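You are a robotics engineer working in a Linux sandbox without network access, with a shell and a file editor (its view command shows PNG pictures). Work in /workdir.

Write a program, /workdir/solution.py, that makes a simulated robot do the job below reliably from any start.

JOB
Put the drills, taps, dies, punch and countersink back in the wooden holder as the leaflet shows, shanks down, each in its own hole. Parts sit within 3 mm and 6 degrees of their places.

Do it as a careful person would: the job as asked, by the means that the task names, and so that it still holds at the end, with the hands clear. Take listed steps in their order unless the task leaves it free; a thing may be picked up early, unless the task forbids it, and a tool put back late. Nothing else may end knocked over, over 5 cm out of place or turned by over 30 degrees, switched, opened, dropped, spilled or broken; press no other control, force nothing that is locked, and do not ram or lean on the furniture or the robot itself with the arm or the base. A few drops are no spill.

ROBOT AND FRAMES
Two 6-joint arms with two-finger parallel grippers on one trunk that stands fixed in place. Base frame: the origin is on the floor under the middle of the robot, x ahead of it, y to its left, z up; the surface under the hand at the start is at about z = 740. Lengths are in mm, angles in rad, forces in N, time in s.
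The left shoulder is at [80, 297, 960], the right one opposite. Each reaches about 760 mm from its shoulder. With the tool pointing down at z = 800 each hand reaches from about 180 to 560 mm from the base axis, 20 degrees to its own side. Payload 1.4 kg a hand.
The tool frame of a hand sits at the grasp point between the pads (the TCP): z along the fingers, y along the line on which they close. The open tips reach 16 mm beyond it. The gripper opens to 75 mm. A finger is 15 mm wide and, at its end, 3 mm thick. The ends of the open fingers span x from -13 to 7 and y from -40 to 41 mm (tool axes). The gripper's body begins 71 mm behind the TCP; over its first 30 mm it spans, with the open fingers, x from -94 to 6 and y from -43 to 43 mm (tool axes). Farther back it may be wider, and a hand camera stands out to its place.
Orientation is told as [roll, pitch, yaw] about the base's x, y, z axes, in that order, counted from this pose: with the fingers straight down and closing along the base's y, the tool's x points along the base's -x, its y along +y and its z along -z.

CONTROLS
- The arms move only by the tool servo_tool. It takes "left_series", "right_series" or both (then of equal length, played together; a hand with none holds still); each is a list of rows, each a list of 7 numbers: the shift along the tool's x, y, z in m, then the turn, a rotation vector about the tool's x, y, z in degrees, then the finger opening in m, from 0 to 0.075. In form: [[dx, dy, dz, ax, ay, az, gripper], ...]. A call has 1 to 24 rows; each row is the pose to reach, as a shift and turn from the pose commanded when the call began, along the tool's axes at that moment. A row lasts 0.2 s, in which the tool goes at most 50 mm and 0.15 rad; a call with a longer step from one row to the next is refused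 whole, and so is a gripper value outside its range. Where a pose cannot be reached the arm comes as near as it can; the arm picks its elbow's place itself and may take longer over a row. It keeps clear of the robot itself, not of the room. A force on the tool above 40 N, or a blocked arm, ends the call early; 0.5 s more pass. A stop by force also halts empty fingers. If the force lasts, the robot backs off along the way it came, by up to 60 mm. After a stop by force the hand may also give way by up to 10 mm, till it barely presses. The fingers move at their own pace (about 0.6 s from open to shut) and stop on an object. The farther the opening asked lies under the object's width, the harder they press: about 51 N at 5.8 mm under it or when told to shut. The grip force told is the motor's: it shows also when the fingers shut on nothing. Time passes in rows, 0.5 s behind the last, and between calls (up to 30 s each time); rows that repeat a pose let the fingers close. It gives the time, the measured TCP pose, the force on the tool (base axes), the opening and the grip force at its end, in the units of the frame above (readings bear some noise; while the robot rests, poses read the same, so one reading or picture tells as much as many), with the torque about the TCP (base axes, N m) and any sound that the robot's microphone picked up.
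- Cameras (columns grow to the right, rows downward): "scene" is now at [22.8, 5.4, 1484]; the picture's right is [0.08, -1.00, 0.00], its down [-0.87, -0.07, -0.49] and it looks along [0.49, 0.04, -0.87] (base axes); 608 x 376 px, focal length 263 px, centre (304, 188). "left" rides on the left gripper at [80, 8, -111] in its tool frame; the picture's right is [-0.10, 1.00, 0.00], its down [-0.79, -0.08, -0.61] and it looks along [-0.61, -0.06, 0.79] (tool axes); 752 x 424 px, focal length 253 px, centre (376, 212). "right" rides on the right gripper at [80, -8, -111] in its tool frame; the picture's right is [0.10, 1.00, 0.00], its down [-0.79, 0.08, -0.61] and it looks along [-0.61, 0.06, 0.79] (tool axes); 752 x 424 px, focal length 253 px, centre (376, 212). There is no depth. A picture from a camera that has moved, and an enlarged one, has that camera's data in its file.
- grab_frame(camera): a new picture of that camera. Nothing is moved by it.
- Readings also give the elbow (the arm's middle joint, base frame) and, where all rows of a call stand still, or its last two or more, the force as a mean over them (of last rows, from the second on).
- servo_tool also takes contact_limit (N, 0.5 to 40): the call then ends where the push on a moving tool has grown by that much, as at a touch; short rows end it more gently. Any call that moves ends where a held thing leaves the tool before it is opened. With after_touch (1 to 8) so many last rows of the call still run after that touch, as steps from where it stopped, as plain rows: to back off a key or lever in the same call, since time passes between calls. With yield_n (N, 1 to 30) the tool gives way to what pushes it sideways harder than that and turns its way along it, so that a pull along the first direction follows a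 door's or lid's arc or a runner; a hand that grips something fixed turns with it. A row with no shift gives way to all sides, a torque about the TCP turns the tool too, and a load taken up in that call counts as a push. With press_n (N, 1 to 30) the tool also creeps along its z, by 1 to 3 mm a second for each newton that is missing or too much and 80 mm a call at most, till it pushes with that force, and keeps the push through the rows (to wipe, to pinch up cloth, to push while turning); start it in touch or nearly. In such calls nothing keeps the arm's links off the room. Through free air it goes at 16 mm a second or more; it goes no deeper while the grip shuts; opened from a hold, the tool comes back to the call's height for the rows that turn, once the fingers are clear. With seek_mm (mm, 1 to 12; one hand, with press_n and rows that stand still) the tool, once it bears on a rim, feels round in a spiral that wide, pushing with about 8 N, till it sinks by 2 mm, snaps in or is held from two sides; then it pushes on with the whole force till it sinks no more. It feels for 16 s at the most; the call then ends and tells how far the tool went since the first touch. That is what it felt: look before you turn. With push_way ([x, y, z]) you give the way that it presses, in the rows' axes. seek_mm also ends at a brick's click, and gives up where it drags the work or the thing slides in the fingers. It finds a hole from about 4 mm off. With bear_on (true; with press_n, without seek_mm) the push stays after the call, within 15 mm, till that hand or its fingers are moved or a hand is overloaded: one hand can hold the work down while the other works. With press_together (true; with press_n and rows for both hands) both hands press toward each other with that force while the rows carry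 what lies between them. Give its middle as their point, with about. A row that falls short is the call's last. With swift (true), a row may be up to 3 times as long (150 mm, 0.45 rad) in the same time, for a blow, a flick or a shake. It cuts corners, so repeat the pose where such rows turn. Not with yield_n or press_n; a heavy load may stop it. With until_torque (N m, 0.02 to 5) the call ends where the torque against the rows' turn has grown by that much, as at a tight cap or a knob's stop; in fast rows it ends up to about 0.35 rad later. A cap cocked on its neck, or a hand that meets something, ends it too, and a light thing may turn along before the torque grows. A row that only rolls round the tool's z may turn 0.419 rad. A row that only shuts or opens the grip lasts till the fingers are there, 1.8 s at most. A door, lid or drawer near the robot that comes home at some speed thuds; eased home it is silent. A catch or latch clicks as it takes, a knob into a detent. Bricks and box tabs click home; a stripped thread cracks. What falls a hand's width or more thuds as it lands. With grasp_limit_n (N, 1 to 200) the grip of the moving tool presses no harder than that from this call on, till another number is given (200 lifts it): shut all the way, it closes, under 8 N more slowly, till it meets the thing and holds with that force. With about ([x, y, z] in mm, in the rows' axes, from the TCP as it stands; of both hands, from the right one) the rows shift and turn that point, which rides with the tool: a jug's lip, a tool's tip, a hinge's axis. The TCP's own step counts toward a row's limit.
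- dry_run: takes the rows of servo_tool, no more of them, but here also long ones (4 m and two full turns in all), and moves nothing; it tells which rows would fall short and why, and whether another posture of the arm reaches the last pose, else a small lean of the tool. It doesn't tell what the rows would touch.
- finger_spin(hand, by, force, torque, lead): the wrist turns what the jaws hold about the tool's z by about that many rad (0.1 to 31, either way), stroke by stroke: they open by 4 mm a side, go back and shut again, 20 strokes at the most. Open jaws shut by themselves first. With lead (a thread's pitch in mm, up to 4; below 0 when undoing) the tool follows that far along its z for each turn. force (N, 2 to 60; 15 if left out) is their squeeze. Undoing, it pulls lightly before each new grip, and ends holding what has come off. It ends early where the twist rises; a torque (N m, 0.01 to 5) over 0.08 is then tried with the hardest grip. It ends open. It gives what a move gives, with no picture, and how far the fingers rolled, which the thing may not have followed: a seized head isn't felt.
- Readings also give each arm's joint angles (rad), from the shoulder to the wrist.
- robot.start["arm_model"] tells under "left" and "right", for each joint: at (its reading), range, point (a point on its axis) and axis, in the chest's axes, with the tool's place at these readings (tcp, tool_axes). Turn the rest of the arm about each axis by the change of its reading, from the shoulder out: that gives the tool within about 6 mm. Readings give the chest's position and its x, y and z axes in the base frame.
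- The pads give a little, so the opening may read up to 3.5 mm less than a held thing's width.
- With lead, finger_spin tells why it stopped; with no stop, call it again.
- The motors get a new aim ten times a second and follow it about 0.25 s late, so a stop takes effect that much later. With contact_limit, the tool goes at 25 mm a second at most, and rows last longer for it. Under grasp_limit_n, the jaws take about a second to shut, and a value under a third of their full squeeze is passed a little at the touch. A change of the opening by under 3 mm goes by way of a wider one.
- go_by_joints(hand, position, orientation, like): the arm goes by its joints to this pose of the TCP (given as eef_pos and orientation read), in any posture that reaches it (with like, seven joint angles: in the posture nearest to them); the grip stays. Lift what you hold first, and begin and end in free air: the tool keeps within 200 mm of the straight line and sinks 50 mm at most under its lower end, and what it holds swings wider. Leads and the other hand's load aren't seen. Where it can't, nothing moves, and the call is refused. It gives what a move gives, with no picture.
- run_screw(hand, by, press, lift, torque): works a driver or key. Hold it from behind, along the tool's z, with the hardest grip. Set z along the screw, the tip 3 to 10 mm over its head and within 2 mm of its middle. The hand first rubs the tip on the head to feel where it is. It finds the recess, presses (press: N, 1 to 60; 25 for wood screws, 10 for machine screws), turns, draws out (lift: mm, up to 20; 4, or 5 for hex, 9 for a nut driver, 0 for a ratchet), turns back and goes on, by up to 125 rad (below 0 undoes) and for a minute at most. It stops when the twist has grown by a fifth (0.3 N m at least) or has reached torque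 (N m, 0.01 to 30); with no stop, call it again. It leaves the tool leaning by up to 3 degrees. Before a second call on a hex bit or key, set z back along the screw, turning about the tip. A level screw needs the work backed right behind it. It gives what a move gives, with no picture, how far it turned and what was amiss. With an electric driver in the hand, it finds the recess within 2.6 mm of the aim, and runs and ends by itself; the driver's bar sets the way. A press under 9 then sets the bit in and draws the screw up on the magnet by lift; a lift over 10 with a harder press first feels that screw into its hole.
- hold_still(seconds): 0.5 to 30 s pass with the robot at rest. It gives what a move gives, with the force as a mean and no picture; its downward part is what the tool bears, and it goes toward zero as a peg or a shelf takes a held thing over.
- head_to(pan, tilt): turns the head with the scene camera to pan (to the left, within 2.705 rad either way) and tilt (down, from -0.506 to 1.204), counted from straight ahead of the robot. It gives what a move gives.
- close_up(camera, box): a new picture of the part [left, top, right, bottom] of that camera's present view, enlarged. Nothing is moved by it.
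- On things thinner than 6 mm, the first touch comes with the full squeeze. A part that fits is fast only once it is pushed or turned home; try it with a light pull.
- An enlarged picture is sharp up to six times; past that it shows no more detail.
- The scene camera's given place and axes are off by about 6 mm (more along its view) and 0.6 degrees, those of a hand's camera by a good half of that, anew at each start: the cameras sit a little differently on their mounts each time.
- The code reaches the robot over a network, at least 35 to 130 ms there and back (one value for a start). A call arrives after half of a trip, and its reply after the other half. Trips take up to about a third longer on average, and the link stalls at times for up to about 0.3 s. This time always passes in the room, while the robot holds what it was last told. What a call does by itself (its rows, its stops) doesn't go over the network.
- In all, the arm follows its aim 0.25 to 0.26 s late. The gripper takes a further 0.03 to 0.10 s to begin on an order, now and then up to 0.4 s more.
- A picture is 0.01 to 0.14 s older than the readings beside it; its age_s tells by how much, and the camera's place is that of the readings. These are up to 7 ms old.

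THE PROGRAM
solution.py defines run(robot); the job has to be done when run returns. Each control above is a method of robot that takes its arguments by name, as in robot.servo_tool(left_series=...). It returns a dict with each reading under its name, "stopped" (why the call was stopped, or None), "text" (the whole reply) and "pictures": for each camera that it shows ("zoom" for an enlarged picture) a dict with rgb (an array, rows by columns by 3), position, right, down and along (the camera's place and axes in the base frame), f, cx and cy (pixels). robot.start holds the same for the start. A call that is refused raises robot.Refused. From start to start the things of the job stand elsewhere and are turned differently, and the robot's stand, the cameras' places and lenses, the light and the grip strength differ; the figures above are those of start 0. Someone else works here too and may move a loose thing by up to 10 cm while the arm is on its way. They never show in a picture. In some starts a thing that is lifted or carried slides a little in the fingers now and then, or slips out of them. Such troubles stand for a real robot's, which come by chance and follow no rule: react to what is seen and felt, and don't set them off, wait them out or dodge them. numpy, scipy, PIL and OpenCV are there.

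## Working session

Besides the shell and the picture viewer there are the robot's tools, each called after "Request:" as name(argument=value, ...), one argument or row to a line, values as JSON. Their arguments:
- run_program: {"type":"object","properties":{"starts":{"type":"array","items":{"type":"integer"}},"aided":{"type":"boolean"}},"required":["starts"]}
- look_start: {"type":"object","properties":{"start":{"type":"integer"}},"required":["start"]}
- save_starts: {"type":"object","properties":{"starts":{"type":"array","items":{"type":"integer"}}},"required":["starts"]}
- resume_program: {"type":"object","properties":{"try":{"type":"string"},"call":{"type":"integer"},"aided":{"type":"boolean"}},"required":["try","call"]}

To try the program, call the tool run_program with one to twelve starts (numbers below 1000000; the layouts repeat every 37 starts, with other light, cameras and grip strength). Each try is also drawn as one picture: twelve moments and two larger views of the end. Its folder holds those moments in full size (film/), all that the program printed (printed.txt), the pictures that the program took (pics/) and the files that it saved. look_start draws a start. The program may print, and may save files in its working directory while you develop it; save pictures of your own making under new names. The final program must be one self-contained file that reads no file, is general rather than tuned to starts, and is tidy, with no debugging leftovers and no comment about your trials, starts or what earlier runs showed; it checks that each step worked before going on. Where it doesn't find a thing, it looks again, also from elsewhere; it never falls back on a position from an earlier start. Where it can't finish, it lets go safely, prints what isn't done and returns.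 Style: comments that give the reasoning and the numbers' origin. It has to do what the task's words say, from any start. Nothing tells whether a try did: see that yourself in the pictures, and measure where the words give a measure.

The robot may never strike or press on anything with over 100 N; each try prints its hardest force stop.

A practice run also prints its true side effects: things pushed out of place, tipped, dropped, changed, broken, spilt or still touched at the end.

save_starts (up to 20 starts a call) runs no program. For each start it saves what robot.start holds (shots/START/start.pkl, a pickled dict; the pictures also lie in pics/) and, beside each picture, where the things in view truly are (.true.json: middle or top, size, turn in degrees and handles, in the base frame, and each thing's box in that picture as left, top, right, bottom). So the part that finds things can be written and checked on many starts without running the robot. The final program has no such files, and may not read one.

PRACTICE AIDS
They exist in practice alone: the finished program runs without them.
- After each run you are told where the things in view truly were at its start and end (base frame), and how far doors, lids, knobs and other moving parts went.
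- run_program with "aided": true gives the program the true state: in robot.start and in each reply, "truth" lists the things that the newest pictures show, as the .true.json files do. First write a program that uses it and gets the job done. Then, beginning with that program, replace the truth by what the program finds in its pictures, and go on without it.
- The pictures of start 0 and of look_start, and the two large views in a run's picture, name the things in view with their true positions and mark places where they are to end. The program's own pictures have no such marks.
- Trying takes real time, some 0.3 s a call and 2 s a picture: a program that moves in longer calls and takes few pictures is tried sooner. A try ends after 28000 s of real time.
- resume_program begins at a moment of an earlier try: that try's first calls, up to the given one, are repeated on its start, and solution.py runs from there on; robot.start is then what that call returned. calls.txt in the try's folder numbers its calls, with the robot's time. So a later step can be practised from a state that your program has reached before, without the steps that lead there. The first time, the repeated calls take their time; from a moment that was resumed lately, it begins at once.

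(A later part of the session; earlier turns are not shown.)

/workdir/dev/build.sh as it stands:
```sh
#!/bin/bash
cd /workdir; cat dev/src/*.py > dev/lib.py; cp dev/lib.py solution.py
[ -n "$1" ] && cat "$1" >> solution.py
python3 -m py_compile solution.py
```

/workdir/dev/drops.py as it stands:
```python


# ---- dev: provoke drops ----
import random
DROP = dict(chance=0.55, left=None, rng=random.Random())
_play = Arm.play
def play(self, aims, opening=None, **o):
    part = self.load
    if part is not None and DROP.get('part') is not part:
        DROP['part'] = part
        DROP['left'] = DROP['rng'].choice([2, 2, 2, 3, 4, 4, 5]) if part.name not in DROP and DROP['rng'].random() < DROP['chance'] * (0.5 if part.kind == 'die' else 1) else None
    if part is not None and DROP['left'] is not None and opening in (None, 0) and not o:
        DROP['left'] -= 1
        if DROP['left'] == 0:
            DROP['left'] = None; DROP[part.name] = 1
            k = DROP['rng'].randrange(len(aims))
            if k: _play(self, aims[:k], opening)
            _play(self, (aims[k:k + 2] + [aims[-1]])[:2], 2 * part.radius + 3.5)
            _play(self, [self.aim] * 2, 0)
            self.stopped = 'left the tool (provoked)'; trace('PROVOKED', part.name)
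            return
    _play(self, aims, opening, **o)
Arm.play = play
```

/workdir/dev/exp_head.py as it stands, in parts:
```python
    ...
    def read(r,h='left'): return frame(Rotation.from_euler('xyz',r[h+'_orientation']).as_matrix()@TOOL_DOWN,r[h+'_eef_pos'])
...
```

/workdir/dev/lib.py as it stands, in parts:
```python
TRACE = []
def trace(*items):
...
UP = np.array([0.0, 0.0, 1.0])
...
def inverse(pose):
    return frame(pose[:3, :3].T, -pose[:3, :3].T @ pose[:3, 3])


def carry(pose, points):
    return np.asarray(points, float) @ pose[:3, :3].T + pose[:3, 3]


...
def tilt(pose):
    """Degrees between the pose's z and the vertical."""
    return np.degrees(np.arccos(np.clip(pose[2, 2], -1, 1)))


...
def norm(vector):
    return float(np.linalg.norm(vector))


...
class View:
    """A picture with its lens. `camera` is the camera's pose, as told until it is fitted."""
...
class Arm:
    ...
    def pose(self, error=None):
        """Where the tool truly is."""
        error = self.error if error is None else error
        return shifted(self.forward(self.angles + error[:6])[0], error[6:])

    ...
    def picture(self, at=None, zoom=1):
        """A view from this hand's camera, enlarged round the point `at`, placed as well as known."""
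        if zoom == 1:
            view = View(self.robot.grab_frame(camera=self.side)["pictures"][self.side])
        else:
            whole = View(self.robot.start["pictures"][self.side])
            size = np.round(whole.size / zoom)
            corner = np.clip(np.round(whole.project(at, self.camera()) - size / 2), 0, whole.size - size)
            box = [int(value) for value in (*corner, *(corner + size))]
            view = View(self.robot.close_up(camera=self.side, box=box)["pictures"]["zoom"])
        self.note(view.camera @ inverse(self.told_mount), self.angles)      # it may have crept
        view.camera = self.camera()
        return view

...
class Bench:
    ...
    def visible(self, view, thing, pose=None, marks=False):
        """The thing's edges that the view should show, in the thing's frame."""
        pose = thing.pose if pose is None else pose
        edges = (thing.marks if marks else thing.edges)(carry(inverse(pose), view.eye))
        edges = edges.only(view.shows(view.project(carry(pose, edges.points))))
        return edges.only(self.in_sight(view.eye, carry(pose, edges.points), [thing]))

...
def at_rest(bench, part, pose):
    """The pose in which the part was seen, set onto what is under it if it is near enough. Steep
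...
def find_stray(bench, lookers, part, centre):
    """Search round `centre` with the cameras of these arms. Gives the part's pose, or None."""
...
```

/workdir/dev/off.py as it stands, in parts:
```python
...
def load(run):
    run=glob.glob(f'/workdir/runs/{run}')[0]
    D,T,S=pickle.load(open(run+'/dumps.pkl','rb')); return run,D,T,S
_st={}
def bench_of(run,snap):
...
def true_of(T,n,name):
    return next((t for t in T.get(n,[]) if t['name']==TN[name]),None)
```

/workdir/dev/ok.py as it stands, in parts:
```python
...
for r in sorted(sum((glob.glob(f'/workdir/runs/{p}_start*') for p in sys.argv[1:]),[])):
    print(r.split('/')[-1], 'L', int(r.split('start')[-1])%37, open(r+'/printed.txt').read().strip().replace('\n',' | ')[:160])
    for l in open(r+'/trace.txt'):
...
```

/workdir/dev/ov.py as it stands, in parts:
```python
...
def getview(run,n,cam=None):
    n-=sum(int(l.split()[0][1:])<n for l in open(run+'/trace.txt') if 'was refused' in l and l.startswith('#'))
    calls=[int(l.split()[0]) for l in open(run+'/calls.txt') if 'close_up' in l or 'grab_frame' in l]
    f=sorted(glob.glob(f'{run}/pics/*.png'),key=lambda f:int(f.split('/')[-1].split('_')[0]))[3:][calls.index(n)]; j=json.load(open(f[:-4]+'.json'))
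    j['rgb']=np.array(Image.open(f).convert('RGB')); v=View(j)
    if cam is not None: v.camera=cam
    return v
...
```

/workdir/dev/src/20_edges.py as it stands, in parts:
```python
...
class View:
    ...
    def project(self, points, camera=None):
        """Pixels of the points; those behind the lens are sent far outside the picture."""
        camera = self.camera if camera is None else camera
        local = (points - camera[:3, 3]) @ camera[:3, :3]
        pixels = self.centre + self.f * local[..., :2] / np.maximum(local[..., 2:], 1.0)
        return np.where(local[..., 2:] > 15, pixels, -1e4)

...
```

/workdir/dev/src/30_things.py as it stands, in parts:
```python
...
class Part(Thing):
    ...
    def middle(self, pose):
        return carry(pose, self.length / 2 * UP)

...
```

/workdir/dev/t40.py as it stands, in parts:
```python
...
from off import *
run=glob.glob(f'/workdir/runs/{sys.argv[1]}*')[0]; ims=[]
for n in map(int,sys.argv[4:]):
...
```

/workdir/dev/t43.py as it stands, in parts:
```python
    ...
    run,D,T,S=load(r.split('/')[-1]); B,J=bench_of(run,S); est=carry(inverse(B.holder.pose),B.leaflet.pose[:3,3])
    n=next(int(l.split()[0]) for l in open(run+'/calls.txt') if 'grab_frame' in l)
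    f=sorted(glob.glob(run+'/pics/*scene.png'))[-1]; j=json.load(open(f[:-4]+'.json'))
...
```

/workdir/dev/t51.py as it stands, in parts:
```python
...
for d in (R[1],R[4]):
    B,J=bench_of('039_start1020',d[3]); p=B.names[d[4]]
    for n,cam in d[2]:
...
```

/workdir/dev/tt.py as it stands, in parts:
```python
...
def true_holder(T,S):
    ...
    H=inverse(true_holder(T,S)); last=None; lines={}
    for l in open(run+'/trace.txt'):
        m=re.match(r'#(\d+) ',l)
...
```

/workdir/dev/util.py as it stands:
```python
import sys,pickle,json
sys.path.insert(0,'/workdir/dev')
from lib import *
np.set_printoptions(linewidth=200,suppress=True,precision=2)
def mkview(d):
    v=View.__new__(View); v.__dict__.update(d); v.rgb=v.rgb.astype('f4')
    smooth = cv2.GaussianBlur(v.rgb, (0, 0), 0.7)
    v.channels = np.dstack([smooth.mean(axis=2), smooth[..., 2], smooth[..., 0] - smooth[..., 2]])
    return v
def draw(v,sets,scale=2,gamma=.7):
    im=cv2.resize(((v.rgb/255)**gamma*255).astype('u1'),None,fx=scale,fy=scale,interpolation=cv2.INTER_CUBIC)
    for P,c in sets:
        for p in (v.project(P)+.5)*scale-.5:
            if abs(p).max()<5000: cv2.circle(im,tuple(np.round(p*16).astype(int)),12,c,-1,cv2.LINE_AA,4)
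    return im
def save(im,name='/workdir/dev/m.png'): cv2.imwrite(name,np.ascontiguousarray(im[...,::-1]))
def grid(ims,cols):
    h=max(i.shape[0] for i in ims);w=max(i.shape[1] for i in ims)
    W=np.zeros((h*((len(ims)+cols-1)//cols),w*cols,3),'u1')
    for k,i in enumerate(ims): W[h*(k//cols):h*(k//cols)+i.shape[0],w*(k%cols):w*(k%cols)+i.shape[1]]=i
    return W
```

```bash
cd /workdir/dev; export OMP_NUM_THREADS=1; cat > t52.py <<'EOF'
from off import *
import lib
from PIL import Image
run,D,T,S=load('039*')
calls=[int(l.split()[0]) for l in open(run+'/calls.txt') if ('close_up' in l or 'grab_frame' in l) and int(l.split()[0])>=249]
def getview(run,n,cam):
    f=sorted(glob.glob(run+'/pics/*.png'))[calls.index(n+251)]; j=json.load(open(f[:-4]+'.json'))
    j['rgb']=np.array(Image.open(f).convert('RGB')); v=View(j); v.camera=cam; return v
for i,d in enumerate(D):
    if d[0]!='stray': continue
    r=D[i+1]; B,J=bench_of('039_start1020',d[3]); p=B.names['punch']; lib.TRACE.clear()
    def views(dd):
        vs=[getview(run,n,cam) for n,cam in dd[2]]
        return vs
    cur={}
    def look(arm,*e):
        if arm==0: cur['v']=views(r if e else d)
        return cur['v'][arm]
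    B.look=look; q=find_stray(B,[0,1],p,d[5]); print('\n'.join(lib.TRACE))
    if q is not None: print(carry(inverse(B.holder.pose),[at_rest(B,p,q)[:3,3],carry(at_rest(B,p,q),89*UP)]).round(1))
EOF
python3 t52.py; python3 t47.py punch p | tail -6
```

```text
refine [-69 -306 5] 89 -55 [0.79 0.87 0]
refine [-85 -282 4] 90 125 [0.42 0.71 0]
refine [-70 -302 0] 82 128 [0.53 0.5 0]
refine [-59 -317 1] 96 -52 [0.17 0.6 0]
refine [-85 -283 4] 90 125 [0.43 0.71 0]
refine [-69 -306 5] 89 -55 [0.82 0.87 0]
refine [-85 -283 4] 90 125 [0.41 0.7 0]
refine [-69 -306 5] 89 -55 [0.87 0.88 0]
[[ -94.3 -269.7    5. ]
 [ -43.3 -342.7    5. ]]
refine [-69 -306 5] 90 -55 [0.88 0.87 0]
refine [-84 -284 4] 89 125 [0.48 0.64 0]
refine [-69 -306 5] 89 -55 [0.82 0.85 0]
refine [-85 -282 4] 90 125 [0.42 0.72 0]
refine [-85 -282 4] 90 125 [0.4 0.71 0]
refine [-69 -306 5] 90 -55 [0.8 0.86 0]
refine [-84 -283 4] 89 125 [0.42 0.64 0]
refine [-69 -306 5] 89 -55 [0.79 0.86 0]
[[ -94.4 -269.4    5. ]
 [ -43.4 -342.4    5. ]]
slide 0 n 38 fail 0 wrong 0
slide 7 n 38 fail 0 wrong 0
slide 13 n 38 fail 0 wrong 0
prior |err| pct 50,90,97 [[0.2, -1.9], [0.6, -0.9], [1.4, -0.3], [1.9, -0.0]]
```

```bash
cd /workdir/dev
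cat > /tmp/quiet.py <<'EOF'

import builtins
def print(*a, **k):
    if not str(a[0]).startswith('Setback'): builtins.print(*a, **k)
EOF
cp /tmp/quiet.py quiet.py; cat harness.py drops.py quiet.py > /tmp/h.py; ./build.sh /tmp/h.py
cat > dr.py <<'EOF'
# dr.py RUNPREFIX : one line for each drop and what followed
import sys,glob,re,pickle
from off import *
from tt import true_holder
for run in sorted(glob.glob(f'/workdir/runs/{sys.argv[1]}*')):
    D,T,S=pickle.load(open(run+'/dumps.pkl','rb')); Ht=inverse(true_holder(T,S)); L=open(run+'/trace.txt').read().split('\n')
    ev=[(int(l.split()[0][1:]),l.split(' ',1)[1]) for l in L if re.match(r'#\d+ ',l)]
    print(run.split('/')[-1],'L',int(run.split('start')[-1])%37,open(run+'/printed.txt').read().strip().split('\n')[-2][:150])
    done=0
    for n,e in ev:
        if not e.startswith('LOST') or n<done: continue
        name=e[5:e.index(' [')]
        t=next((true_of(T,k,name) for k in sorted(T) if k>n and true_of(T,k,name)),None)
        rest=[(m,x) for m,x in ev if m>n]; end=next((m for m,x in rest if x.startswith('grip') and not x.startswith('grip '+name)),10**6); done=end
        seq=[x for m,x in rest if m<=end]
        sb=[re.sub(r'^SETBACK the |'+re.escape(name)+' ','',x)[:26] for x in seq if x.startswith('SETBACK')]; st=sum(x.startswith('staging') for x in seq)
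        ok=S['things'][name][1]
        if len(sys.argv)>2 or len(sb)>1 or ok!='seat': print(f'   #{n}-{min(end,ev[-1][0])}',name,t and (carry(Ht,t['centre']).round().astype(int).tolist(),t['tilt']),'st',st,sb[:7],'' if ok=='seat' else 'FAIL '+str(ok))
        else: print('   ok',end='')
    print()
EOF
```

```text
(no output)
```

Request:
run_program(
  starts=[2000,2001,2003,2007,2010,2013,2019,2025],
  aided=true,
)

```text
start 2000: the program ran to its end; ended at 773 s after 878 calls; force stops 0; side effects: none; picture: runs/040_start2000/film.png
truly, at the start (base frame, mm): smallest twist drill middle [276.0, 536.0, 782.0], turned -11.0 degrees; smallest thread tap middle [218.0, 458.0, 773.0], turned 29.0 degrees; small twist drill middle [259.0, 450.0, 784.0], turned 69.0 degrees; small thread tap middle [235.0, 544.0, 780.0], turned 109.0 degrees; large twist drill middle [244.0, 588.0, 789.0], turned 149.0 degrees; large thread tap middle [285.0, 579.0, 782.0], turned -171.0 degrees; largest twist drill middle [209.0, 415.0, 798.0], turned -131.0 degrees; largest thread tap middle [268.0, 493.0, 785.0], turned -91.0 degrees; red dot punch middle [226.0, 501.0, 789.0], turned -51.0 degrees; gold countersink middle [469.0, 405.0, 767.0], turned 19.0 degrees; smallest thread die middle [759.0, 187.0, 744.0], turned -43.0 degrees; small thread die middle [525.0, 111.0, 745.0], turned 154.0 degrees; large thread die middle [459.0, 152.0, 747.0], turned -140.0 degrees; largest thread die middle [613.0, 167.0, 749.0], turned -92.0 degrees; white wash rack middle [247.0, 497.0, 752.0], turned -11.0 degrees; door lever middle [-165.0, 432.0, 1021.0], turned to -0.0 degrees (shut 0.0, open 40.0)
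truly, at the end (base frame, mm): smallest twist drill middle [395.0, 443.0, 785.0], turned -55.0 degrees; smallest thread tap middle [365.0, 413.0, 776.0], turned -46.0 degrees; small twist drill middle [427.0, 410.0, 787.0], turned 36.0 degrees; small thread tap middle [398.0, 380.0, 783.0], turned 89.0 degrees; large twist drill middle [464.0, 373.0, 792.0], turned 103.0 degrees; large thread tap middle [434.0, 344.0, 785.0], turned 115.0 degrees; largest twist drill middle [505.0, 333.0, 802.0], turned 146.0 degrees; largest thread tap middle [475.0, 303.0, 788.0], turned -142.0 degrees; red dot punch middle [543.0, 294.0, 792.0], turned -51.0 degrees; gold countersink middle [513.0, 265.0, 775.0], turned -45.0 degrees; smallest thread die middle [331.0, 379.0, 759.0], turned -9.0 degrees; small thread die middle [364.0, 346.0, 760.0], turned -165.0 degrees; large thread die middle [400.0, 310.0, 762.0], turned -59.0 degrees; largest thread die middle [441.0, 268.0, 764.0], turned -53.0 degrees; white wash rack middle [246.0, 497.0, 752.0], turned -11.0 degrees; leaflet middle [586.0, 432.0, 887.0], turned -46.0 degrees
truly, parts that move: door lever turns from 0 (shut) to 40 (open) degrees: -0 at the start, -0 to -0 on the way, -0 at the end
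All the parts are in the holder.
calls 878 clock 773 real 968 seated 14 setbacks 10 lost 3

start 2001: the program ran to its end; ended at 1425 s after 1458 calls; force stops 0; side effects: taps drill16 on the floor; picture: runs/040_start2001/film.png
truly, at the start (base frame, mm): smallest twist drill middle [505.0, 382.0, 782.0], turned -104.0 degrees; smallest thread tap middle [429.0, 444.0, 773.0], turned -64.0 degrees; small twist drill middle [419.0, 403.0, 784.0], turned -24.0 degrees; small thread tap middle [515.0, 423.0, 780.0], turned 16.0 degrees; large twist drill middle [557.0, 413.0, 789.0], turned 56.0 degrees; large thread tap middle [547.0, 372.0, 782.0], turned 96.0 degrees; largest twist drill middle [386.0, 454.0, 798.0], turned 136.0 degrees; largest thread tap middle [462.0, 393.0, 785.0], turned 176.0 degrees; red dot punch middle [472.0, 434.0, 789.0], turned -144.0 degrees; gold countersink middle [313.0, 116.0, 767.0], turned 157.0 degrees; smallest thread die middle [554.0, -145.0, 744.0], turned 49.0 degrees; small thread die middle [462.0, -8.0, 745.0], turned 38.0 degrees; large thread die middle [385.0, 146.0, 747.0], turned 59.0 degrees; largest thread die middle [372.0, -14.0, 749.0], turned 11.0 degrees; white wash rack middle [467.0, 413.0, 752.0], turned -104.0 degrees; door lever middle [139.0, 672.0, 1021.0], turned to -0.0 degrees (shut 0.0, open 40.0)
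truly, at the end (base frame, mm): smallest twist drill middle [542.0, 284.0, 785.0], turned -112.0 degrees; smallest thread tap middle [501.0, 284.0, 776.0], turned -86.0 degrees; small twist drill middle [542.0, 237.0, 787.0], turned -52.0 degrees; small thread tap middle [500.0, 238.0, 783.0], turned -169.0 degrees; large twist drill middle [542.0, 186.0, 792.0], turned 30.0 degrees; large thread tap middle [501.0, 186.0, 785.0], turned 73.0 degrees; largest thread tap middle [500.0, 128.0, 788.0], turned 59.0 degrees; red dot punch middle [542.0, 74.0, 792.0], turned -165.0 degrees; gold countersink middle [500.0, 74.0, 775.0], turned 167.0 degrees; smallest thread die middle [453.0, 284.0, 759.0], turned 94.0 degrees; small thread die middle [452.0, 238.0, 760.0], turned 68.0 degrees; large thread die middle [452.0, 186.0, 762.0], turned 56.0 degrees; largest thread die middle [453.0, 128.0, 764.0], turned 34.0 degrees; pin link middle [345.0, -228.0, 760.0], turned -83.0 degrees; pin link middle [413.0, -234.0, 760.0], turned -95.0 degrees; roller link middle [370.0, -320.0, 754.0], turned -76.0 degrees
truly, parts that move: door lever turns from 0 (shut) to 40 (open) degrees: -0 at the start, -0 to -0 on the way, -0 at the end
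Not done: the 14 mm drill is not in its place.
calls 1458 clock 1425 real 1764 seated 13 setbacks 45 lost 8

start 2003: the program ran to its end; ended at 1264 s after 1506 calls; force stops 0; side effects: none; picture: runs/040_start2003/film.png
truly, at the start (base frame, mm): smallest twist drill middle [426.0, 312.0, 782.0], turned -104.0 degrees; smallest thread tap middle [351.0, 374.0, 773.0], turned -64.0 degrees; small twist drill middle [341.0, 334.0, 784.0], turned -24.0 degrees; small thread tap middle [436.0, 353.0, 780.0], turned 16.0 degrees; large twist drill middle [479.0, 342.0, 789.0], turned 56.0 degrees; large thread tap middle [469.0, 301.0, 782.0], turned 96.0 degrees; largest twist drill middle [308.0, 385.0, 798.0], turned 136.0 degrees; largest thread tap middle [383.0, 323.0, 785.0], turned 176.0 degrees; red dot punch middle [394.0, 363.0, 789.0], turned -144.0 degrees; gold countersink middle [527.0, 204.0, 767.0], turned 41.0 degrees; smallest thread die middle [274.0, -20.0, 744.0], turned -52.0 degrees; small thread die middle [443.0, -106.0, 745.0], turned 127.0 degrees; large thread die middle [494.0, -250.0, 747.0], turned 122.0 degrees; largest thread die middle [294.0, 83.0, 749.0], turned -106.0 degrees; white wash rack middle [389.0, 343.0, 752.0], turned -104.0 degrees; leaflet middle [618.0, 87.0, 887.0], turned -90.0 degrees
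truly, at the end (base frame, mm): smallest twist drill middle [492.0, 183.0, 785.0], turned -117.0 degrees; smallest thread tap middle [451.0, 184.0, 776.0], turned -92.0 degrees; small twist drill middle [492.0, 138.0, 787.0], turned -55.0 degrees; small thread tap middle [451.0, 138.0, 783.0], turned -13.0 degrees; large twist drill middle [492.0, 85.0, 792.0], turned 23.0 degrees; large thread tap middle [485.0, 296.0, 792.0], turned 90.0 degrees; largest twist drill middle [492.0, 27.0, 802.0], turned 83.0 degrees; largest thread tap middle [450.0, 28.0, 788.0], turned 125.0 degrees; red dot punch middle [492.0, -27.0, 792.0], turned -165.0 degrees; gold countersink middle [450.0, -26.0, 775.0], turned 141.0 degrees; smallest thread die middle [402.0, 184.0, 759.0], turned -80.0 degrees; small thread die middle [402.0, 137.0, 760.0], turned 131.0 degrees; large thread die middle [403.0, 86.0, 762.0], turned 144.0 degrees; largest thread die middle [402.0, 28.0, 764.0], turned -73.0 degrees; pin link middle [295.0, -328.0, 760.0], turned -83.0 degrees; pin link middle [363.0, -334.0, 760.0], turned -95.0 degrees
truly, parts that move: door lever turns from 0 (shut) to 40 (open) degrees: -0 at the start, -0 to -0 on the way, -0 at the end
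Not done: the M12 tap was not found.
calls 1506 clock 1264 real 1541 seated 13 setbacks 18 lost 7

start 2007: the program ran to its end; ended at 996 s after 1182 calls; force stops 0; side effects: none; picture: runs/040_start2007/film.png
truly, at the start (base frame, mm): smallest twist drill middle [453.0, 227.0, 782.0], turned -120.0 degrees; smallest thread tap middle [398.0, 307.0, 773.0], turned -80.0 degrees; small twist drill middle [377.0, 270.0, 784.0], turned -40.0 degrees; small thread tap middle [474.0, 263.0, 780.0], turned 0.0 degrees; large twist drill middle [512.0, 241.0, 789.0], turned 40.0 degrees; large thread tap middle [492.0, 205.0, 782.0], turned 80.0 degrees; largest twist drill middle [359.0, 328.0, 798.0], turned 120.0 degrees; largest thread tap middle [415.0, 248.0, 785.0], turned 160.0 degrees; red dot punch middle [436.0, 285.0, 789.0], turned -160.0 degrees; gold countersink middle [270.0, 115.0, 767.0], turned -53.0 degrees; smallest thread die middle [350.0, 96.0, 744.0], turned 47.0 degrees; small thread die middle [287.0, -126.0, 745.0], turned -143.0 degrees; large thread die middle [492.0, -164.0, 747.0], turned -46.0 degrees; largest thread die middle [328.0, 18.0, 749.0], turned 24.0 degrees; white wash rack middle [425.0, 267.0, 752.0], turned -120.0 degrees; door lever middle [89.0, 522.0, 1021.0], turned to -0.0 degrees (shut 0.0, open 40.0)
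truly, at the end (base frame, mm): smallest twist drill middle [492.0, 134.0, 785.0], turned -131.0 degrees; smallest thread tap middle [451.0, 134.0, 776.0], turned -133.0 degrees; small thread tap middle [450.0, 87.0, 783.0], turned -20.0 degrees; large twist drill middle [492.0, 36.0, 792.0], turned 16.0 degrees; large thread tap middle [450.0, 36.0, 785.0], turned 68.0 degrees; largest twist drill middle [492.0, -22.0, 802.0], turned 78.0 degrees; largest thread tap middle [450.0, -23.0, 788.0], turned 139.0 degrees; red dot punch middle [492.0, -76.0, 792.0], turned -176.0 degrees; gold countersink middle [450.0, -76.0, 775.0], turned -46.0 degrees; smallest thread die middle [402.0, 134.0, 759.0], turned 17.0 degrees; small thread die middle [403.0, 88.0, 760.0], turned -172.0 degrees; large thread die middle [402.0, 36.0, 762.0], turned -36.0 degrees; largest thread die middle [402.0, -22.0, 764.0], turned 23.0 degrees; white wash rack middle [425.0, 267.0, 752.0], turned -120.0 degrees; pin link middle [295.0, -378.0, 760.0], turned -83.0 degrees; pin link middle [363.0, -384.0, 760.0], turned -95.0 degrees
truly, parts that move: door lever turns from 0 (shut) to 40 (open) degrees: -0 at the start, -0 to -0 on the way, -0 at the end
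Not done: the 8.5 mm drill was not found.
calls 1182 clock 996 real 1270 seated 13 setbacks 9 lost 8

start 2010: the program ran to its end; ended at 698 s after 870 calls; force stops 0; side effects: none; picture: runs/040_start2010/film.png
truly, at the start (base frame, mm): smallest twist drill middle [544.0, 198.0, 782.0], turned -108.0 degrees; smallest thread tap middle [474.0, 266.0, 773.0], turned -68.0 degrees; small twist drill middle [460.0, 226.0, 784.0], turned -28.0 degrees; small thread tap middle [557.0, 238.0, 780.0], turned 12.0 degrees; large twist drill middle [599.0, 224.0, 789.0], turned 52.0 degrees; large thread tap middle [585.0, 184.0, 782.0], turned 92.0 degrees; largest twist drill middle [432.0, 280.0, 798.0], turned 132.0 degrees; largest thread tap middle [502.0, 212.0, 785.0], turned 172.0 degrees; red dot punch middle [515.0, 252.0, 789.0], turned -148.0 degrees; gold countersink middle [459.0, 35.0, 767.0], turned -1.0 degrees; smallest thread die middle [650.0, -182.0, 744.0], turned -32.0 degrees; small thread die middle [508.0, -248.0, 745.0], turned 81.0 degrees; large thread die middle [614.0, -325.0, 747.0], turned 49.0 degrees; largest thread die middle [467.0, -83.0, 749.0], turned 51.0 degrees; door lever middle [239.0, 472.0, 1021.0], turned to -0.0 degrees (shut 0.0, open 40.0); pin link middle [445.0, -428.0, 760.0], turned -83.0 degrees
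truly, at the end (base frame, mm): smallest twist drill middle [642.0, 83.0, 785.0], turned -117.0 degrees; smallest thread tap middle [601.0, 84.0, 776.0], turned -83.0 degrees; small twist drill middle [642.0, 37.0, 787.0], turned -42.0 degrees; small thread tap middle [600.0, 38.0, 783.0], turned -4.0 degrees; large twist drill middle [642.0, -15.0, 792.0], turned 31.0 degrees; large thread tap middle [600.0, -14.0, 785.0], turned 74.0 degrees; largest twist drill middle [685.0, -90.0, 747.0], turned 3.0 degrees; largest thread tap middle [600.0, -72.0, 788.0], turned 123.0 degrees; red dot punch middle [642.0, -127.0, 792.0], turned 176.0 degrees; gold countersink middle [600.0, -126.0, 775.0], turned -24.0 degrees; smallest thread die middle [552.0, 84.0, 759.0], turned -29.0 degrees; small thread die middle [552.0, 39.0, 760.0], turned 108.0 degrees; large thread die middle [552.0, -14.0, 762.0], turned 72.0 degrees; largest thread die middle [553.0, -72.0, 764.0], turned 28.0 degrees; door lever middle [239.0, 472.0, 1021.0], turned to -0.0 degrees (shut 0.0, open 40.0); white wash rack middle [508.0, 233.0, 752.0], turned -109.0 degrees
truly, parts that move: door lever turns from 0 (shut) to 40 (open) degrees: -0 at the start, -0 to -0 on the way, -0 at the end
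Not done: the 14 mm drill is not in its place.
calls 870 clock 698 real 934 seated 13 setbacks 10 lost 7

start 2013: the program ran to its end; ended at 699 s after 803 calls; force stops 0; side effects: none; picture: runs/040_start2013/film.png
truly, at the start (base frame, mm): smallest twist drill middle [446.0, 311.0, 782.0], turned -88.0 degrees; smallest thread tap middle [356.0, 349.0, 773.0], turned -48.0 degrees; small twist drill middle [358.0, 307.0, 784.0], turned -8.0 degrees; small thread tap middle [444.0, 353.0, 780.0], turned 32.0 degrees; large twist drill middle [488.0, 354.0, 789.0], turned 72.0 degrees; large thread tap middle [490.0, 312.0, 782.0], turned 112.0 degrees; largest twist drill middle [312.0, 347.0, 798.0], turned 152.0 degrees; largest thread tap middle [402.0, 309.0, 785.0], turned -168.0 degrees; red dot punch middle [400.0, 351.0, 789.0], turned -128.0 degrees; gold countersink middle [574.0, 83.0, 767.0], turned 61.0 degrees; smallest thread die middle [555.0, -249.0, 744.0], turned 13.0 degrees; small thread die middle [376.0, -249.0, 745.0], turned 86.0 degrees; large thread die middle [466.0, -113.0, 747.0], turned -140.0 degrees; largest thread die middle [388.0, 37.0, 749.0], turned -50.0 degrees; white wash rack middle [401.0, 330.0, 752.0], turned -88.0 degrees; pin link middle [345.0, -328.0, 760.0], turned -83.0 degrees
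truly, at the end (base frame, mm): smallest twist drill middle [542.0, 183.0, 785.0], turned -103.0 degrees; smallest thread tap middle [500.0, 184.0, 776.0], turned -64.0 degrees; small twist drill middle [542.0, 138.0, 787.0], turned -27.0 degrees; small thread tap middle [500.0, 137.0, 783.0], turned 1.0 degrees; large twist drill middle [542.0, 86.0, 792.0], turned 41.0 degrees; large thread tap middle [500.0, 85.0, 785.0], turned 79.0 degrees; largest twist drill middle [542.0, 28.0, 802.0], turned 110.0 degrees; largest thread tap middle [500.0, 28.0, 788.0], turned -135.0 degrees; red dot punch middle [542.0, -27.0, 792.0], turned -101.0 degrees; gold countersink middle [501.0, -26.0, 775.0], turned 170.0 degrees; smallest thread die middle [452.0, 183.0, 759.0], turned 58.0 degrees; small thread die middle [452.0, 139.0, 760.0], turned 103.0 degrees; large thread die middle [452.0, 85.0, 762.0], turned -122.0 degrees; largest thread die middle [452.0, 27.0, 764.0], turned -56.0 degrees; white wash rack middle [400.0, 329.0, 752.0], turned -88.0 degrees; pin link middle [345.0, -328.0, 760.0], turned -83.0 degrees
truly, parts that move: door lever turns from 0 (shut) to 40 (open) degrees: -0 at the start, -0 to -0 on the way, -0 at the end
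All the parts are in the holder.
calls 803 clock 699 real 846 seated 14 setbacks 8 lost 7

start 2019: the program ran to its end; ended at 1974 s after 2014 calls; force stops 0; side effects: none; picture: runs/040_start2019/film.png
truly, at the start (base frame, mm): smallest twist drill middle [570.0, 197.0, 782.0], turned -94.0 degrees; smallest thread tap middle [485.0, 246.0, 773.0], turned -54.0 degrees; small twist drill middle [482.0, 204.0, 784.0], turned -14.0 degrees; small thread tap middle [573.0, 239.0, 780.0], turned 26.0 degrees; large twist drill middle [617.0, 236.0, 789.0], turned 66.0 degrees; large thread tap middle [614.0, 194.0, 782.0], turned 106.0 degrees; largest twist drill middle [442.0, 249.0, 798.0], turned 146.0 degrees; largest thread tap middle [526.0, 201.0, 785.0], turned -174.0 degrees; red dot punch middle [529.0, 243.0, 789.0], turned -134.0 degrees; gold countersink middle [419.0, 117.0, 767.0], turned 84.0 degrees; smallest thread die middle [566.0, -243.0, 744.0], turned 119.0 degrees; small thread die middle [477.0, 21.0, 745.0], turned 38.0 degrees; large thread die middle [645.0, -282.0, 747.0], turned -64.0 degrees; largest thread die middle [478.0, -79.0, 749.0], turned -4.0 degrees; door lever middle [239.0, 472.0, 1021.0], turned to -0.0 degrees (shut 0.0, open 40.0); white wash rack middle [528.0, 222.0, 752.0], turned -94.0 degrees
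truly, at the end (base frame, mm): smallest twist drill middle [601.0, -14.0, 785.0], turned 71.0 degrees; small twist drill middle [642.0, 38.0, 787.0], turned -26.0 degrees; small thread tap middle [586.0, 242.0, 790.0], turned 11.0 degrees; large twist drill middle [645.0, 236.0, 795.0], turned 75.0 degrees; large thread tap middle [615.0, 195.0, 782.0], turned 105.0 degrees; largest twist drill middle [642.0, -73.0, 802.0], turned -178.0 degrees; largest thread tap middle [600.0, -72.0, 788.0], turned 147.0 degrees; red dot punch middle [642.0, -127.0, 792.0], turned 122.0 degrees; gold countersink middle [600.0, -126.0, 775.0], turned 53.0 degrees; smallest thread die middle [553.0, 84.0, 759.0], turned 151.0 degrees; small thread die middle [552.0, 37.0, 760.0], turned 44.0 degrees; large thread die middle [552.0, -15.0, 762.0], turned -47.0 degrees; largest thread die middle [552.0, -72.0, 764.0], turned -13.0 degrees; door lever middle [239.0, 472.0, 1021.0], turned to -0.0 degrees (shut 0.0, open 40.0); white wash rack middle [530.0, 224.0, 752.0], turned -95.0 degrees; pin link middle [445.0, -428.0, 760.0], turned -83.0 degrees
truly, parts that move: door lever turns from 0 (shut) to 40 (open) degrees: -0 at the start, -0 to -0 on the way, -0 at the end; door turns from 0 (shut) to 100 (open) degrees: 0 at the start, 0 to 0 on the way, 0 at the end
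Not done: the 10.2 mm drill is not in its place; the 6.8 mm drill was not found; the M12 tap was not found; the M10 tap was not found.
calls 2014 clock 1974 real 2558 seated 10 setbacks 23 lost 7

start 2025: the program ran to its end; ended at 1601 s after 1836 calls; force stops 0; side effects: none; picture: runs/040_start2025/film.png
truly, at the start (base frame, mm): smallest twist drill middle [471.0, 216.0, 782.0], turned -85.0 degrees; smallest thread tap middle [380.0, 250.0, 773.0], turned -45.0 degrees; small twist drill middle [383.0, 208.0, 784.0], turned -5.0 degrees; small thread tap middle [467.0, 258.0, 780.0], turned 35.0 degrees; large twist drill middle [511.0, 261.0, 789.0], turned 75.0 degrees; large thread tap middle [515.0, 219.0, 782.0], turned 115.0 degrees; largest twist drill middle [336.0, 246.0, 798.0], turned 155.0 degrees; largest thread tap middle [427.0, 212.0, 785.0], turned -165.0 degrees; red dot punch middle [423.0, 254.0, 789.0], turned -125.0 degrees; gold countersink middle [636.0, 158.0, 767.0], turned -3.0 degrees; smallest thread die middle [392.0, -148.0, 744.0], turned -145.0 degrees; small thread die middle [383.0, -50.0, 745.0], turned -48.0 degrees; large thread die middle [359.0, -231.0, 747.0], turned -169.0 degrees; largest thread die middle [498.0, -213.0, 749.0], turned -40.0 degrees; door lever middle [139.0, 472.0, 1021.0], turned to -0.0 degrees (shut 0.0, open 40.0); white wash rack middle [425.0, 233.0, 752.0], turned -85.0 degrees
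truly, at the end (base frame, mm): smallest twist drill middle [542.0, 83.0, 785.0], turned -96.0 degrees; smallest thread tap middle [500.0, 84.0, 776.0], turned -60.0 degrees; small twist drill middle [542.0, 37.0, 787.0], turned 106.0 degrees; small thread tap middle [500.0, 37.0, 783.0], turned 135.0 degrees; large twist drill middle [542.0, -14.0, 792.0], turned 45.0 degrees; large thread tap middle [500.0, -14.0, 785.0], turned -49.0 degrees; largest twist drill middle [542.0, -72.0, 802.0], turned 128.0 degrees; largest thread tap middle [500.0, -72.0, 788.0], turned -26.0 degrees; red dot punch middle [542.0, -127.0, 792.0], turned -149.0 degrees; gold countersink middle [500.0, -126.0, 775.0], turned 20.0 degrees; smallest thread die middle [452.0, 84.0, 759.0], turned -126.0 degrees; small thread die middle [453.0, 38.0, 760.0], turned -34.0 degrees; large thread die middle [453.0, -14.0, 762.0], turned -156.0 degrees; largest thread die middle [452.0, -73.0, 764.0], turned -31.0 degrees; white wash rack middle [425.0, 226.0, 752.0], turned -87.0 degrees; pin link middle [345.0, -428.0, 760.0], turned -83.0 degrees
truly, parts that move: door lever turns from 0 (shut) to 40 (open) degrees: -0 at the start, -0 to -0 on the way, -0 at the end
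All the parts are in the holder.
calls 1836 clock 1601 real 1865 seated 14 setbacks 80 lost 6
```

```bash
cd /workdir/dev; export OMP_NUM_THREADS=1; python3 dr.py 040 | cut -c1-260
```

```text
040_start2000 L 2 All the parts are in the holder.
   ok   ok   #402-642 countersink ([-100, -309, 8], 82) st 0 ['is not where it was', 'is not where it was', 'is not where it was', 'is not where it was', 'is not where it was', 'is not where it was', 'is not where it was'] 

040_start2001 L 3 Not done: the 14 mm drill is not in its place.
   ok   #60-368 14 mm drill ([169, 267, -733], 90) st 0 ['is not where it was', 'SETBACK there is no free w', 'is not where it was', 'SETBACK there is no free w', 'SETBACK there is no free w', 'SETBACK there is no free w', 'is not where it was'] FAIL loose
   ok   ok   ok   ok   ok   ok
040_start2003 L 5 Not done: the M12 tap was not found.
   #103-267 8.5 mm drill ([-74, 161, 29], 90) st 6 ['is not where it was', 'is not where it was', 'is not where it was', 'is not where it was', 'is not where it was', 'is not where it was'] 
   ok   ok   #461-724 M12 tap ([35, 112, 52], 21) st 0 ['is not between the fingers', 'is not between the fingers'] FAIL None
   ok   ok   ok
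040_start2007 L 9 Not done: the 8.5 mm drill was not found.
   #100-232 8.5 mm drill ([67, -52, 4], 90) st 0 [] FAIL None
   ok   ok   ok   ok   ok   ok   ok
040_start2010 L 12 Not done: the 14 mm drill is not in its place.
   #59-109 14 mm drill ([85, -173, 7], 90) st 2 [] FAIL loose
   ok   ok   ok   ok   ok   ok
040_start2013 L 15 All the parts are in the holder.
   ok   ok   ok   ok   ok   ok   ok
040_start2019 L 21 Not done: the 10.2 mm drill is not in its place; the 6.8 mm drill was not found; the M12 tap was not found; the M10 tap was not found.
   ok   #131-171 10.2 mm drill ([42, 153, 56], 38) st 2 [] FAIL loose
   #228-452 6.8 mm drill ([-46, 117, 52], 30) st 4 ['is not where it was', 'is not where it was', 'SETBACK there is no free w', 'is not where it was'] FAIL None
   ok   #621-860 M12 tap ([13, 111, 42], 0) st 4 ['is not between the fingers', 'is not between the fingers', 'is not where it was', 'is not where it was', 'is not between the fingers', 'is not between the fingers', 'cannot be made out in the '] FAIL None
   #875-1027 M10 tap ([-16, 157, 50], 22) st 2 ['SETBACK there is no free w', 'is not between the fingers'] FAIL None
   ok
040_start2025 L 27 All the parts are in the holder.
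   #107-359 8.5 mm drill ([-101, 115, 54], 31) st 2 ['is not between the fingers', 'is not between the fingers'] 
   ok   ok   ok   #1281-1641 M12 tap ([59, 159, 19], 112) st 3 ['does not go into its hole', 'does not go into its hole', 'cannot be put in as it is ', 'cannot be put in as it is '] 
   ok
```

```bash
cd /workdir/runs; n=0; for r in 02[1246789]_* 03[0-7]_*; do [ -f $r/trace.txt ] || continue; grep -q PROVOKED $r/trace.txt && continue; n=$((n+1)); grep -H "LOST" $r/trace.txt | sed 's/trace.txt://' | cut -c1-100; done; echo runs $n; grep -h "left the tool" 040*/trace.txt | grep -v provoked | cut -c1-110
```

```text
022_start1/#377 LOST M16 die [-113.33 -239.64 49.42] 0
022_start4/#375 LOST M16 die [-45.09 -152.74 27.7] 0
027_start58/#257 LOST M16 tap [-75.42 118.02 34.49] 0
027_start58/#650 LOST M8 die [-32.95 -327.53 33.23] 0
027_start72/#216 LOST M16 tap [-83.66 79.37 40.28] 0
027_start72/#245 LOST M16 tap [-85.86 81.51 37.66] 0
028_start46/#22 LOST 14 mm drill [-89.62 195.92 37.48] 0
028_start61/#32 LOST 14 mm drill [-115.92 165.7 53.71] 0
029_start58/#444 LOST M12 die [43.65 -367.64 31.28] 0
029_start61/#402 LOST M12 die [56.45 -448.63 30.78] 0
034_start125/#73 LOST 10.2 mm drill [1.86 117.61 41.49] 0
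034_start125/#511 LOST M16 die [-43 -156.58 37.1] 0
runs 55
#784 STOPPED 784 stopped in row 3 (right hand): the held thing left the tool; the commanded pose is now the me
#784 SETBACK the right arm was stopped: stopped in row 3 (right hand): the held thing left the tool; the comma
```

```bash
cd /workdir/dev; export OMP_NUM_THREADS=1; cat > dv.py <<'EOF'
# dv.py run:call ... : enlarged views of the first stray search after that call, with the best fit and the truth
from off import *
from tt import true_holder
ims=[]
for a in sys.argv[1:]:
    r,n=a.split(':'); run,D,T,S=load(r); n=int(n); Ht=true_holder(T,S)
    i=next(i for i,d in enumerate(D) if d[0]=='stray' and d[2][0][0]>=n); R=[]
    for d in D[i+1:]:
        if d[0]!='refine': break
        R.append(d)
    name=D[i][4]; t=next(true_of(T,k,name) for k in sorted(T) if k>=n and true_of(T,k,name)); B,J=bench_of(run,D[i][3]); p=B.names[name]
    c=carry(B.holder.pose@inverse(Ht),t['centre']); near=[d for d in R if norm(p.middle(d[6][1])-c)<40]
    d=max(near,key=lambda d:d[6][0]) if near else None; top=max(R,key=lambda d:d[6][0])
    print(a,name,{k:t[k] for k in t if k in('tilt','foot_top_z')},'near',d and (round(d[6][0],2),(p.middle(d[6][1])-c).round(),round(tilt(d[6][1]))),'top',round(top[6][0],2))
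    for k,cam in (d or D[i])[2]:
        v=getview(run,k,cam); sc=1 if d else 3
        im=draw(v,[(carry(d[6][1],B.visible(v,p,d[6][1]).points),(0,0,255))] if d else [],sc,.8); q=(v.project(c)*sc).astype(int).clip(0,np.array(im.shape[1::-1]))
        ims.append(np.ascontiguousarray(np.pad(im,((200,200),(200,200),(0,0)))[q[1]+200-150:q[1]+350,q[0]+200-150:q[0]+350]))
    if len(ims)%2: ims.append(ims[-1]*0)
save(grid(ims,4))
EOF
python3 dv.py '040_start2003:461' '040_start2019:131' '040_start2019:228' '040_start2025:107' '040_start2025:1281' '040_start2019:875'
```

```text
040_start2003:461 M12 tap {'tilt': 21, 'foot_top_z': [755.0, 830.0]} near (np.float64(0.28), array([ 9., -1., 13.]), 3) top 0.4
040_start2019:131 10.2 mm drill {'tilt': 38, 'foot_top_z': [757.0, 835.0]} near None top 0.75
040_start2019:228 6.8 mm drill {'tilt': 30, 'foot_top_z': [758.0, 826.0]} near None top 0.77
040_start2025:107 8.5 mm drill {'tilt': 31, 'foot_top_z': [757.0, 831.0]} near (np.float64(0.41), array([ 20.,  -5., -27.]), 64) top 0.7
040_start2025:1281 M12 tap {'tilt': 112, 'foot_top_z': [739.0, 778.0]} near (np.float64(0.73), array([ 4.,  1., -3.]), 112) top 0.73
040_start2019:875 M10 tap {'tilt': 22, 'foot_top_z': [756.0, 824.0]} near (np.float64(0.21), array([ 14.,  18., -15.]), 2) top 0.51
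```

View /workdir/dev/m.png

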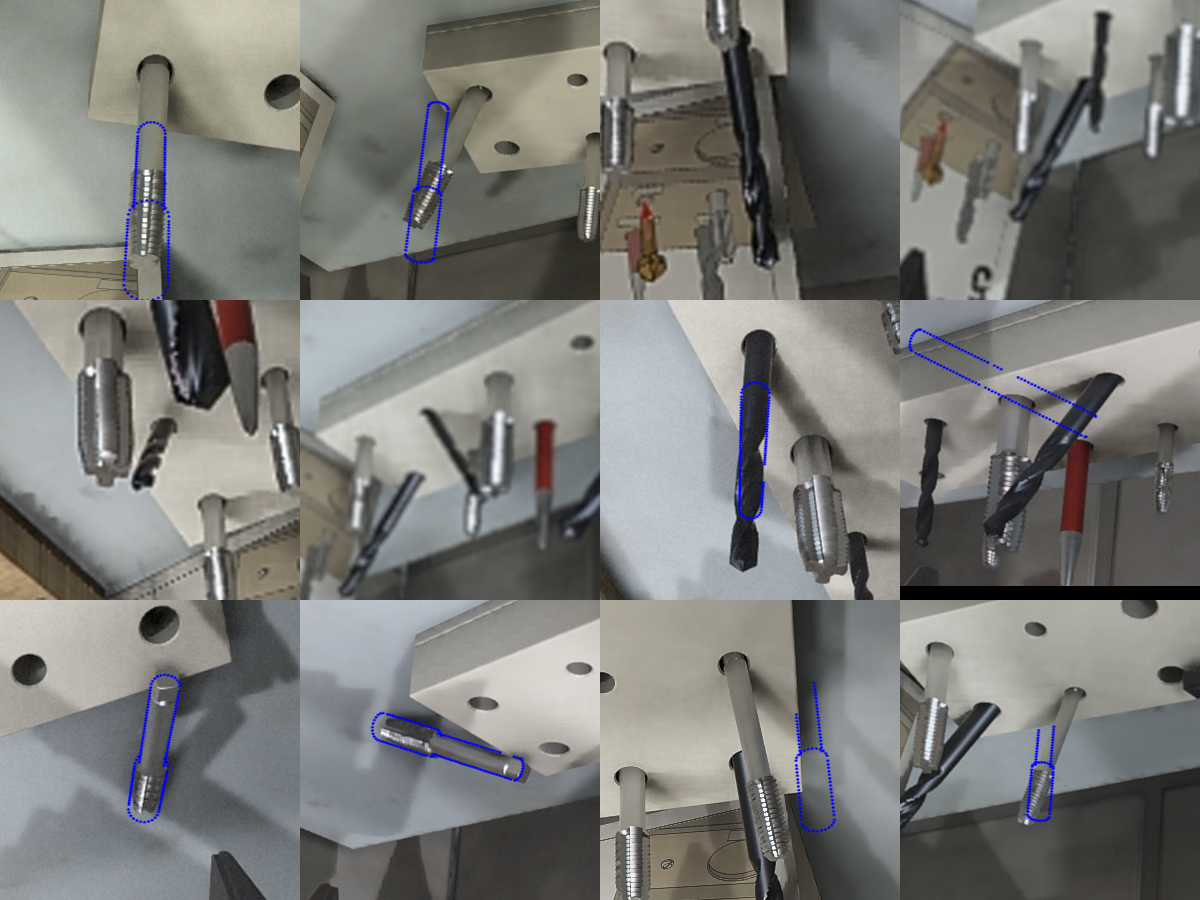

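```bash
cd /workdir/dev; for r in 2000 2003 2025 2001; do echo == $r; grep -E "SETBACK|settle|staging|LOST|set down" ../runs/040_start$r/trace.txt | python3 -c "
import sys,re,itertools
L=[l.split(' ',1) for l in sys.stdin if 'SETBACK' in l and 'provoked' not in l]
for k,g in itertools.groupby(L,key=lambda x:x[1][8:62].strip()):
    g=list(g); print(g[0][0],len(g),k)
" | head -14; done; awk -F'[# ]' '$2>=402 && $2<=440' ../runs/040_start2000/trace.txt | grep -v orient | cut -c1-150 | head -30
```

```text
== 2000
#417 7 the countersink is not where it was
== 2003
#120 6 the 8.5 mm drill is not where it was
#536 2 the M12 tap is not between the fingers
#839 1 the M8 tap is not where it was
#1349 2 the M12 tap is not between the fingers
== 2025
#196 2 the 8.5 mm drill is not between the fingers
#542 20 the M12 tap is not where it was
#669 20 the M10 tap is not where it was
#796 20 the M8 tap is not where it was
#1120 1 the 8.5 mm drill is not between the fingers
#1225 7 the M12 tap is not where it was
#1429 2 the M12 tap does not go into its hole
#1584 2 the M12 tap cannot be put in as it is held
== 2001
#97 1 the 14 mm drill is not where it was
#134 1 there is no free way
#168 1 the 14 mm drill is not where it was
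#203 3 there is no free way
#245 1 the 14 mm drill is not where it was
#284 1 there is no free way
#322 2 the 14 mm drill is not where it was
#1017 5 there is no free way
#1057 2 the 14 mm drill is not where it was
#1127 5 there is no free way
#1202 1 the 14 mm drill is not where it was
#1231 2 there is no free way
#1238 1 the 14 mm drill is not where it was
#1270 1 there is no free way
#402 LOST countersink [0.73 -211.91 36.98] 0
#410 refine [-102 -308 6] 79 53 [0.63 0.38 0]
#410 refine [-100 -307 8] 89 -107 [0.31 0.31 0]
#412 refine [43 -211 36] 86 -91 [0.03 0.31 0]
#412 settle countersink [-18.71 -162.09 -7.48] 79
#412 grip countersink [left 29 35]
#417 examine countersink [-126.4 -313.22 5.02] [0.03 -0.01 0.07] [0.35 0.79]
#417 gold 0.56
#417 SETBACK the countersink is not where it was
#428 refine [-101 -309 9] 82 47 [0.58 0.86 0]
#430 refine [-26 -432 9] 84 -133 [0.12 0.17 0]
#432 refine [-54 -432 6] 78 -141 [0.22 0.1 0]
#432 refine [-58 -432 5] 81 -143 [0.25 0.24 0]
#434 refine [-84 -431 4] 72 -153 [0.27 0.24 0]
#436 refine [-136 -435 4] 82 -134 [0.1 0.2 0]
#436 settle countersink [-19.69 -160.49 -3.15] 81.96
#436 grip countersink [left 38 35]
#440 examine countersink [-126.6 -308.2 5.01] [-0.02 -0 0.03] [1 0.76]
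#440 gold 0.16
#440 SETBACK the countersink is not where it was
```

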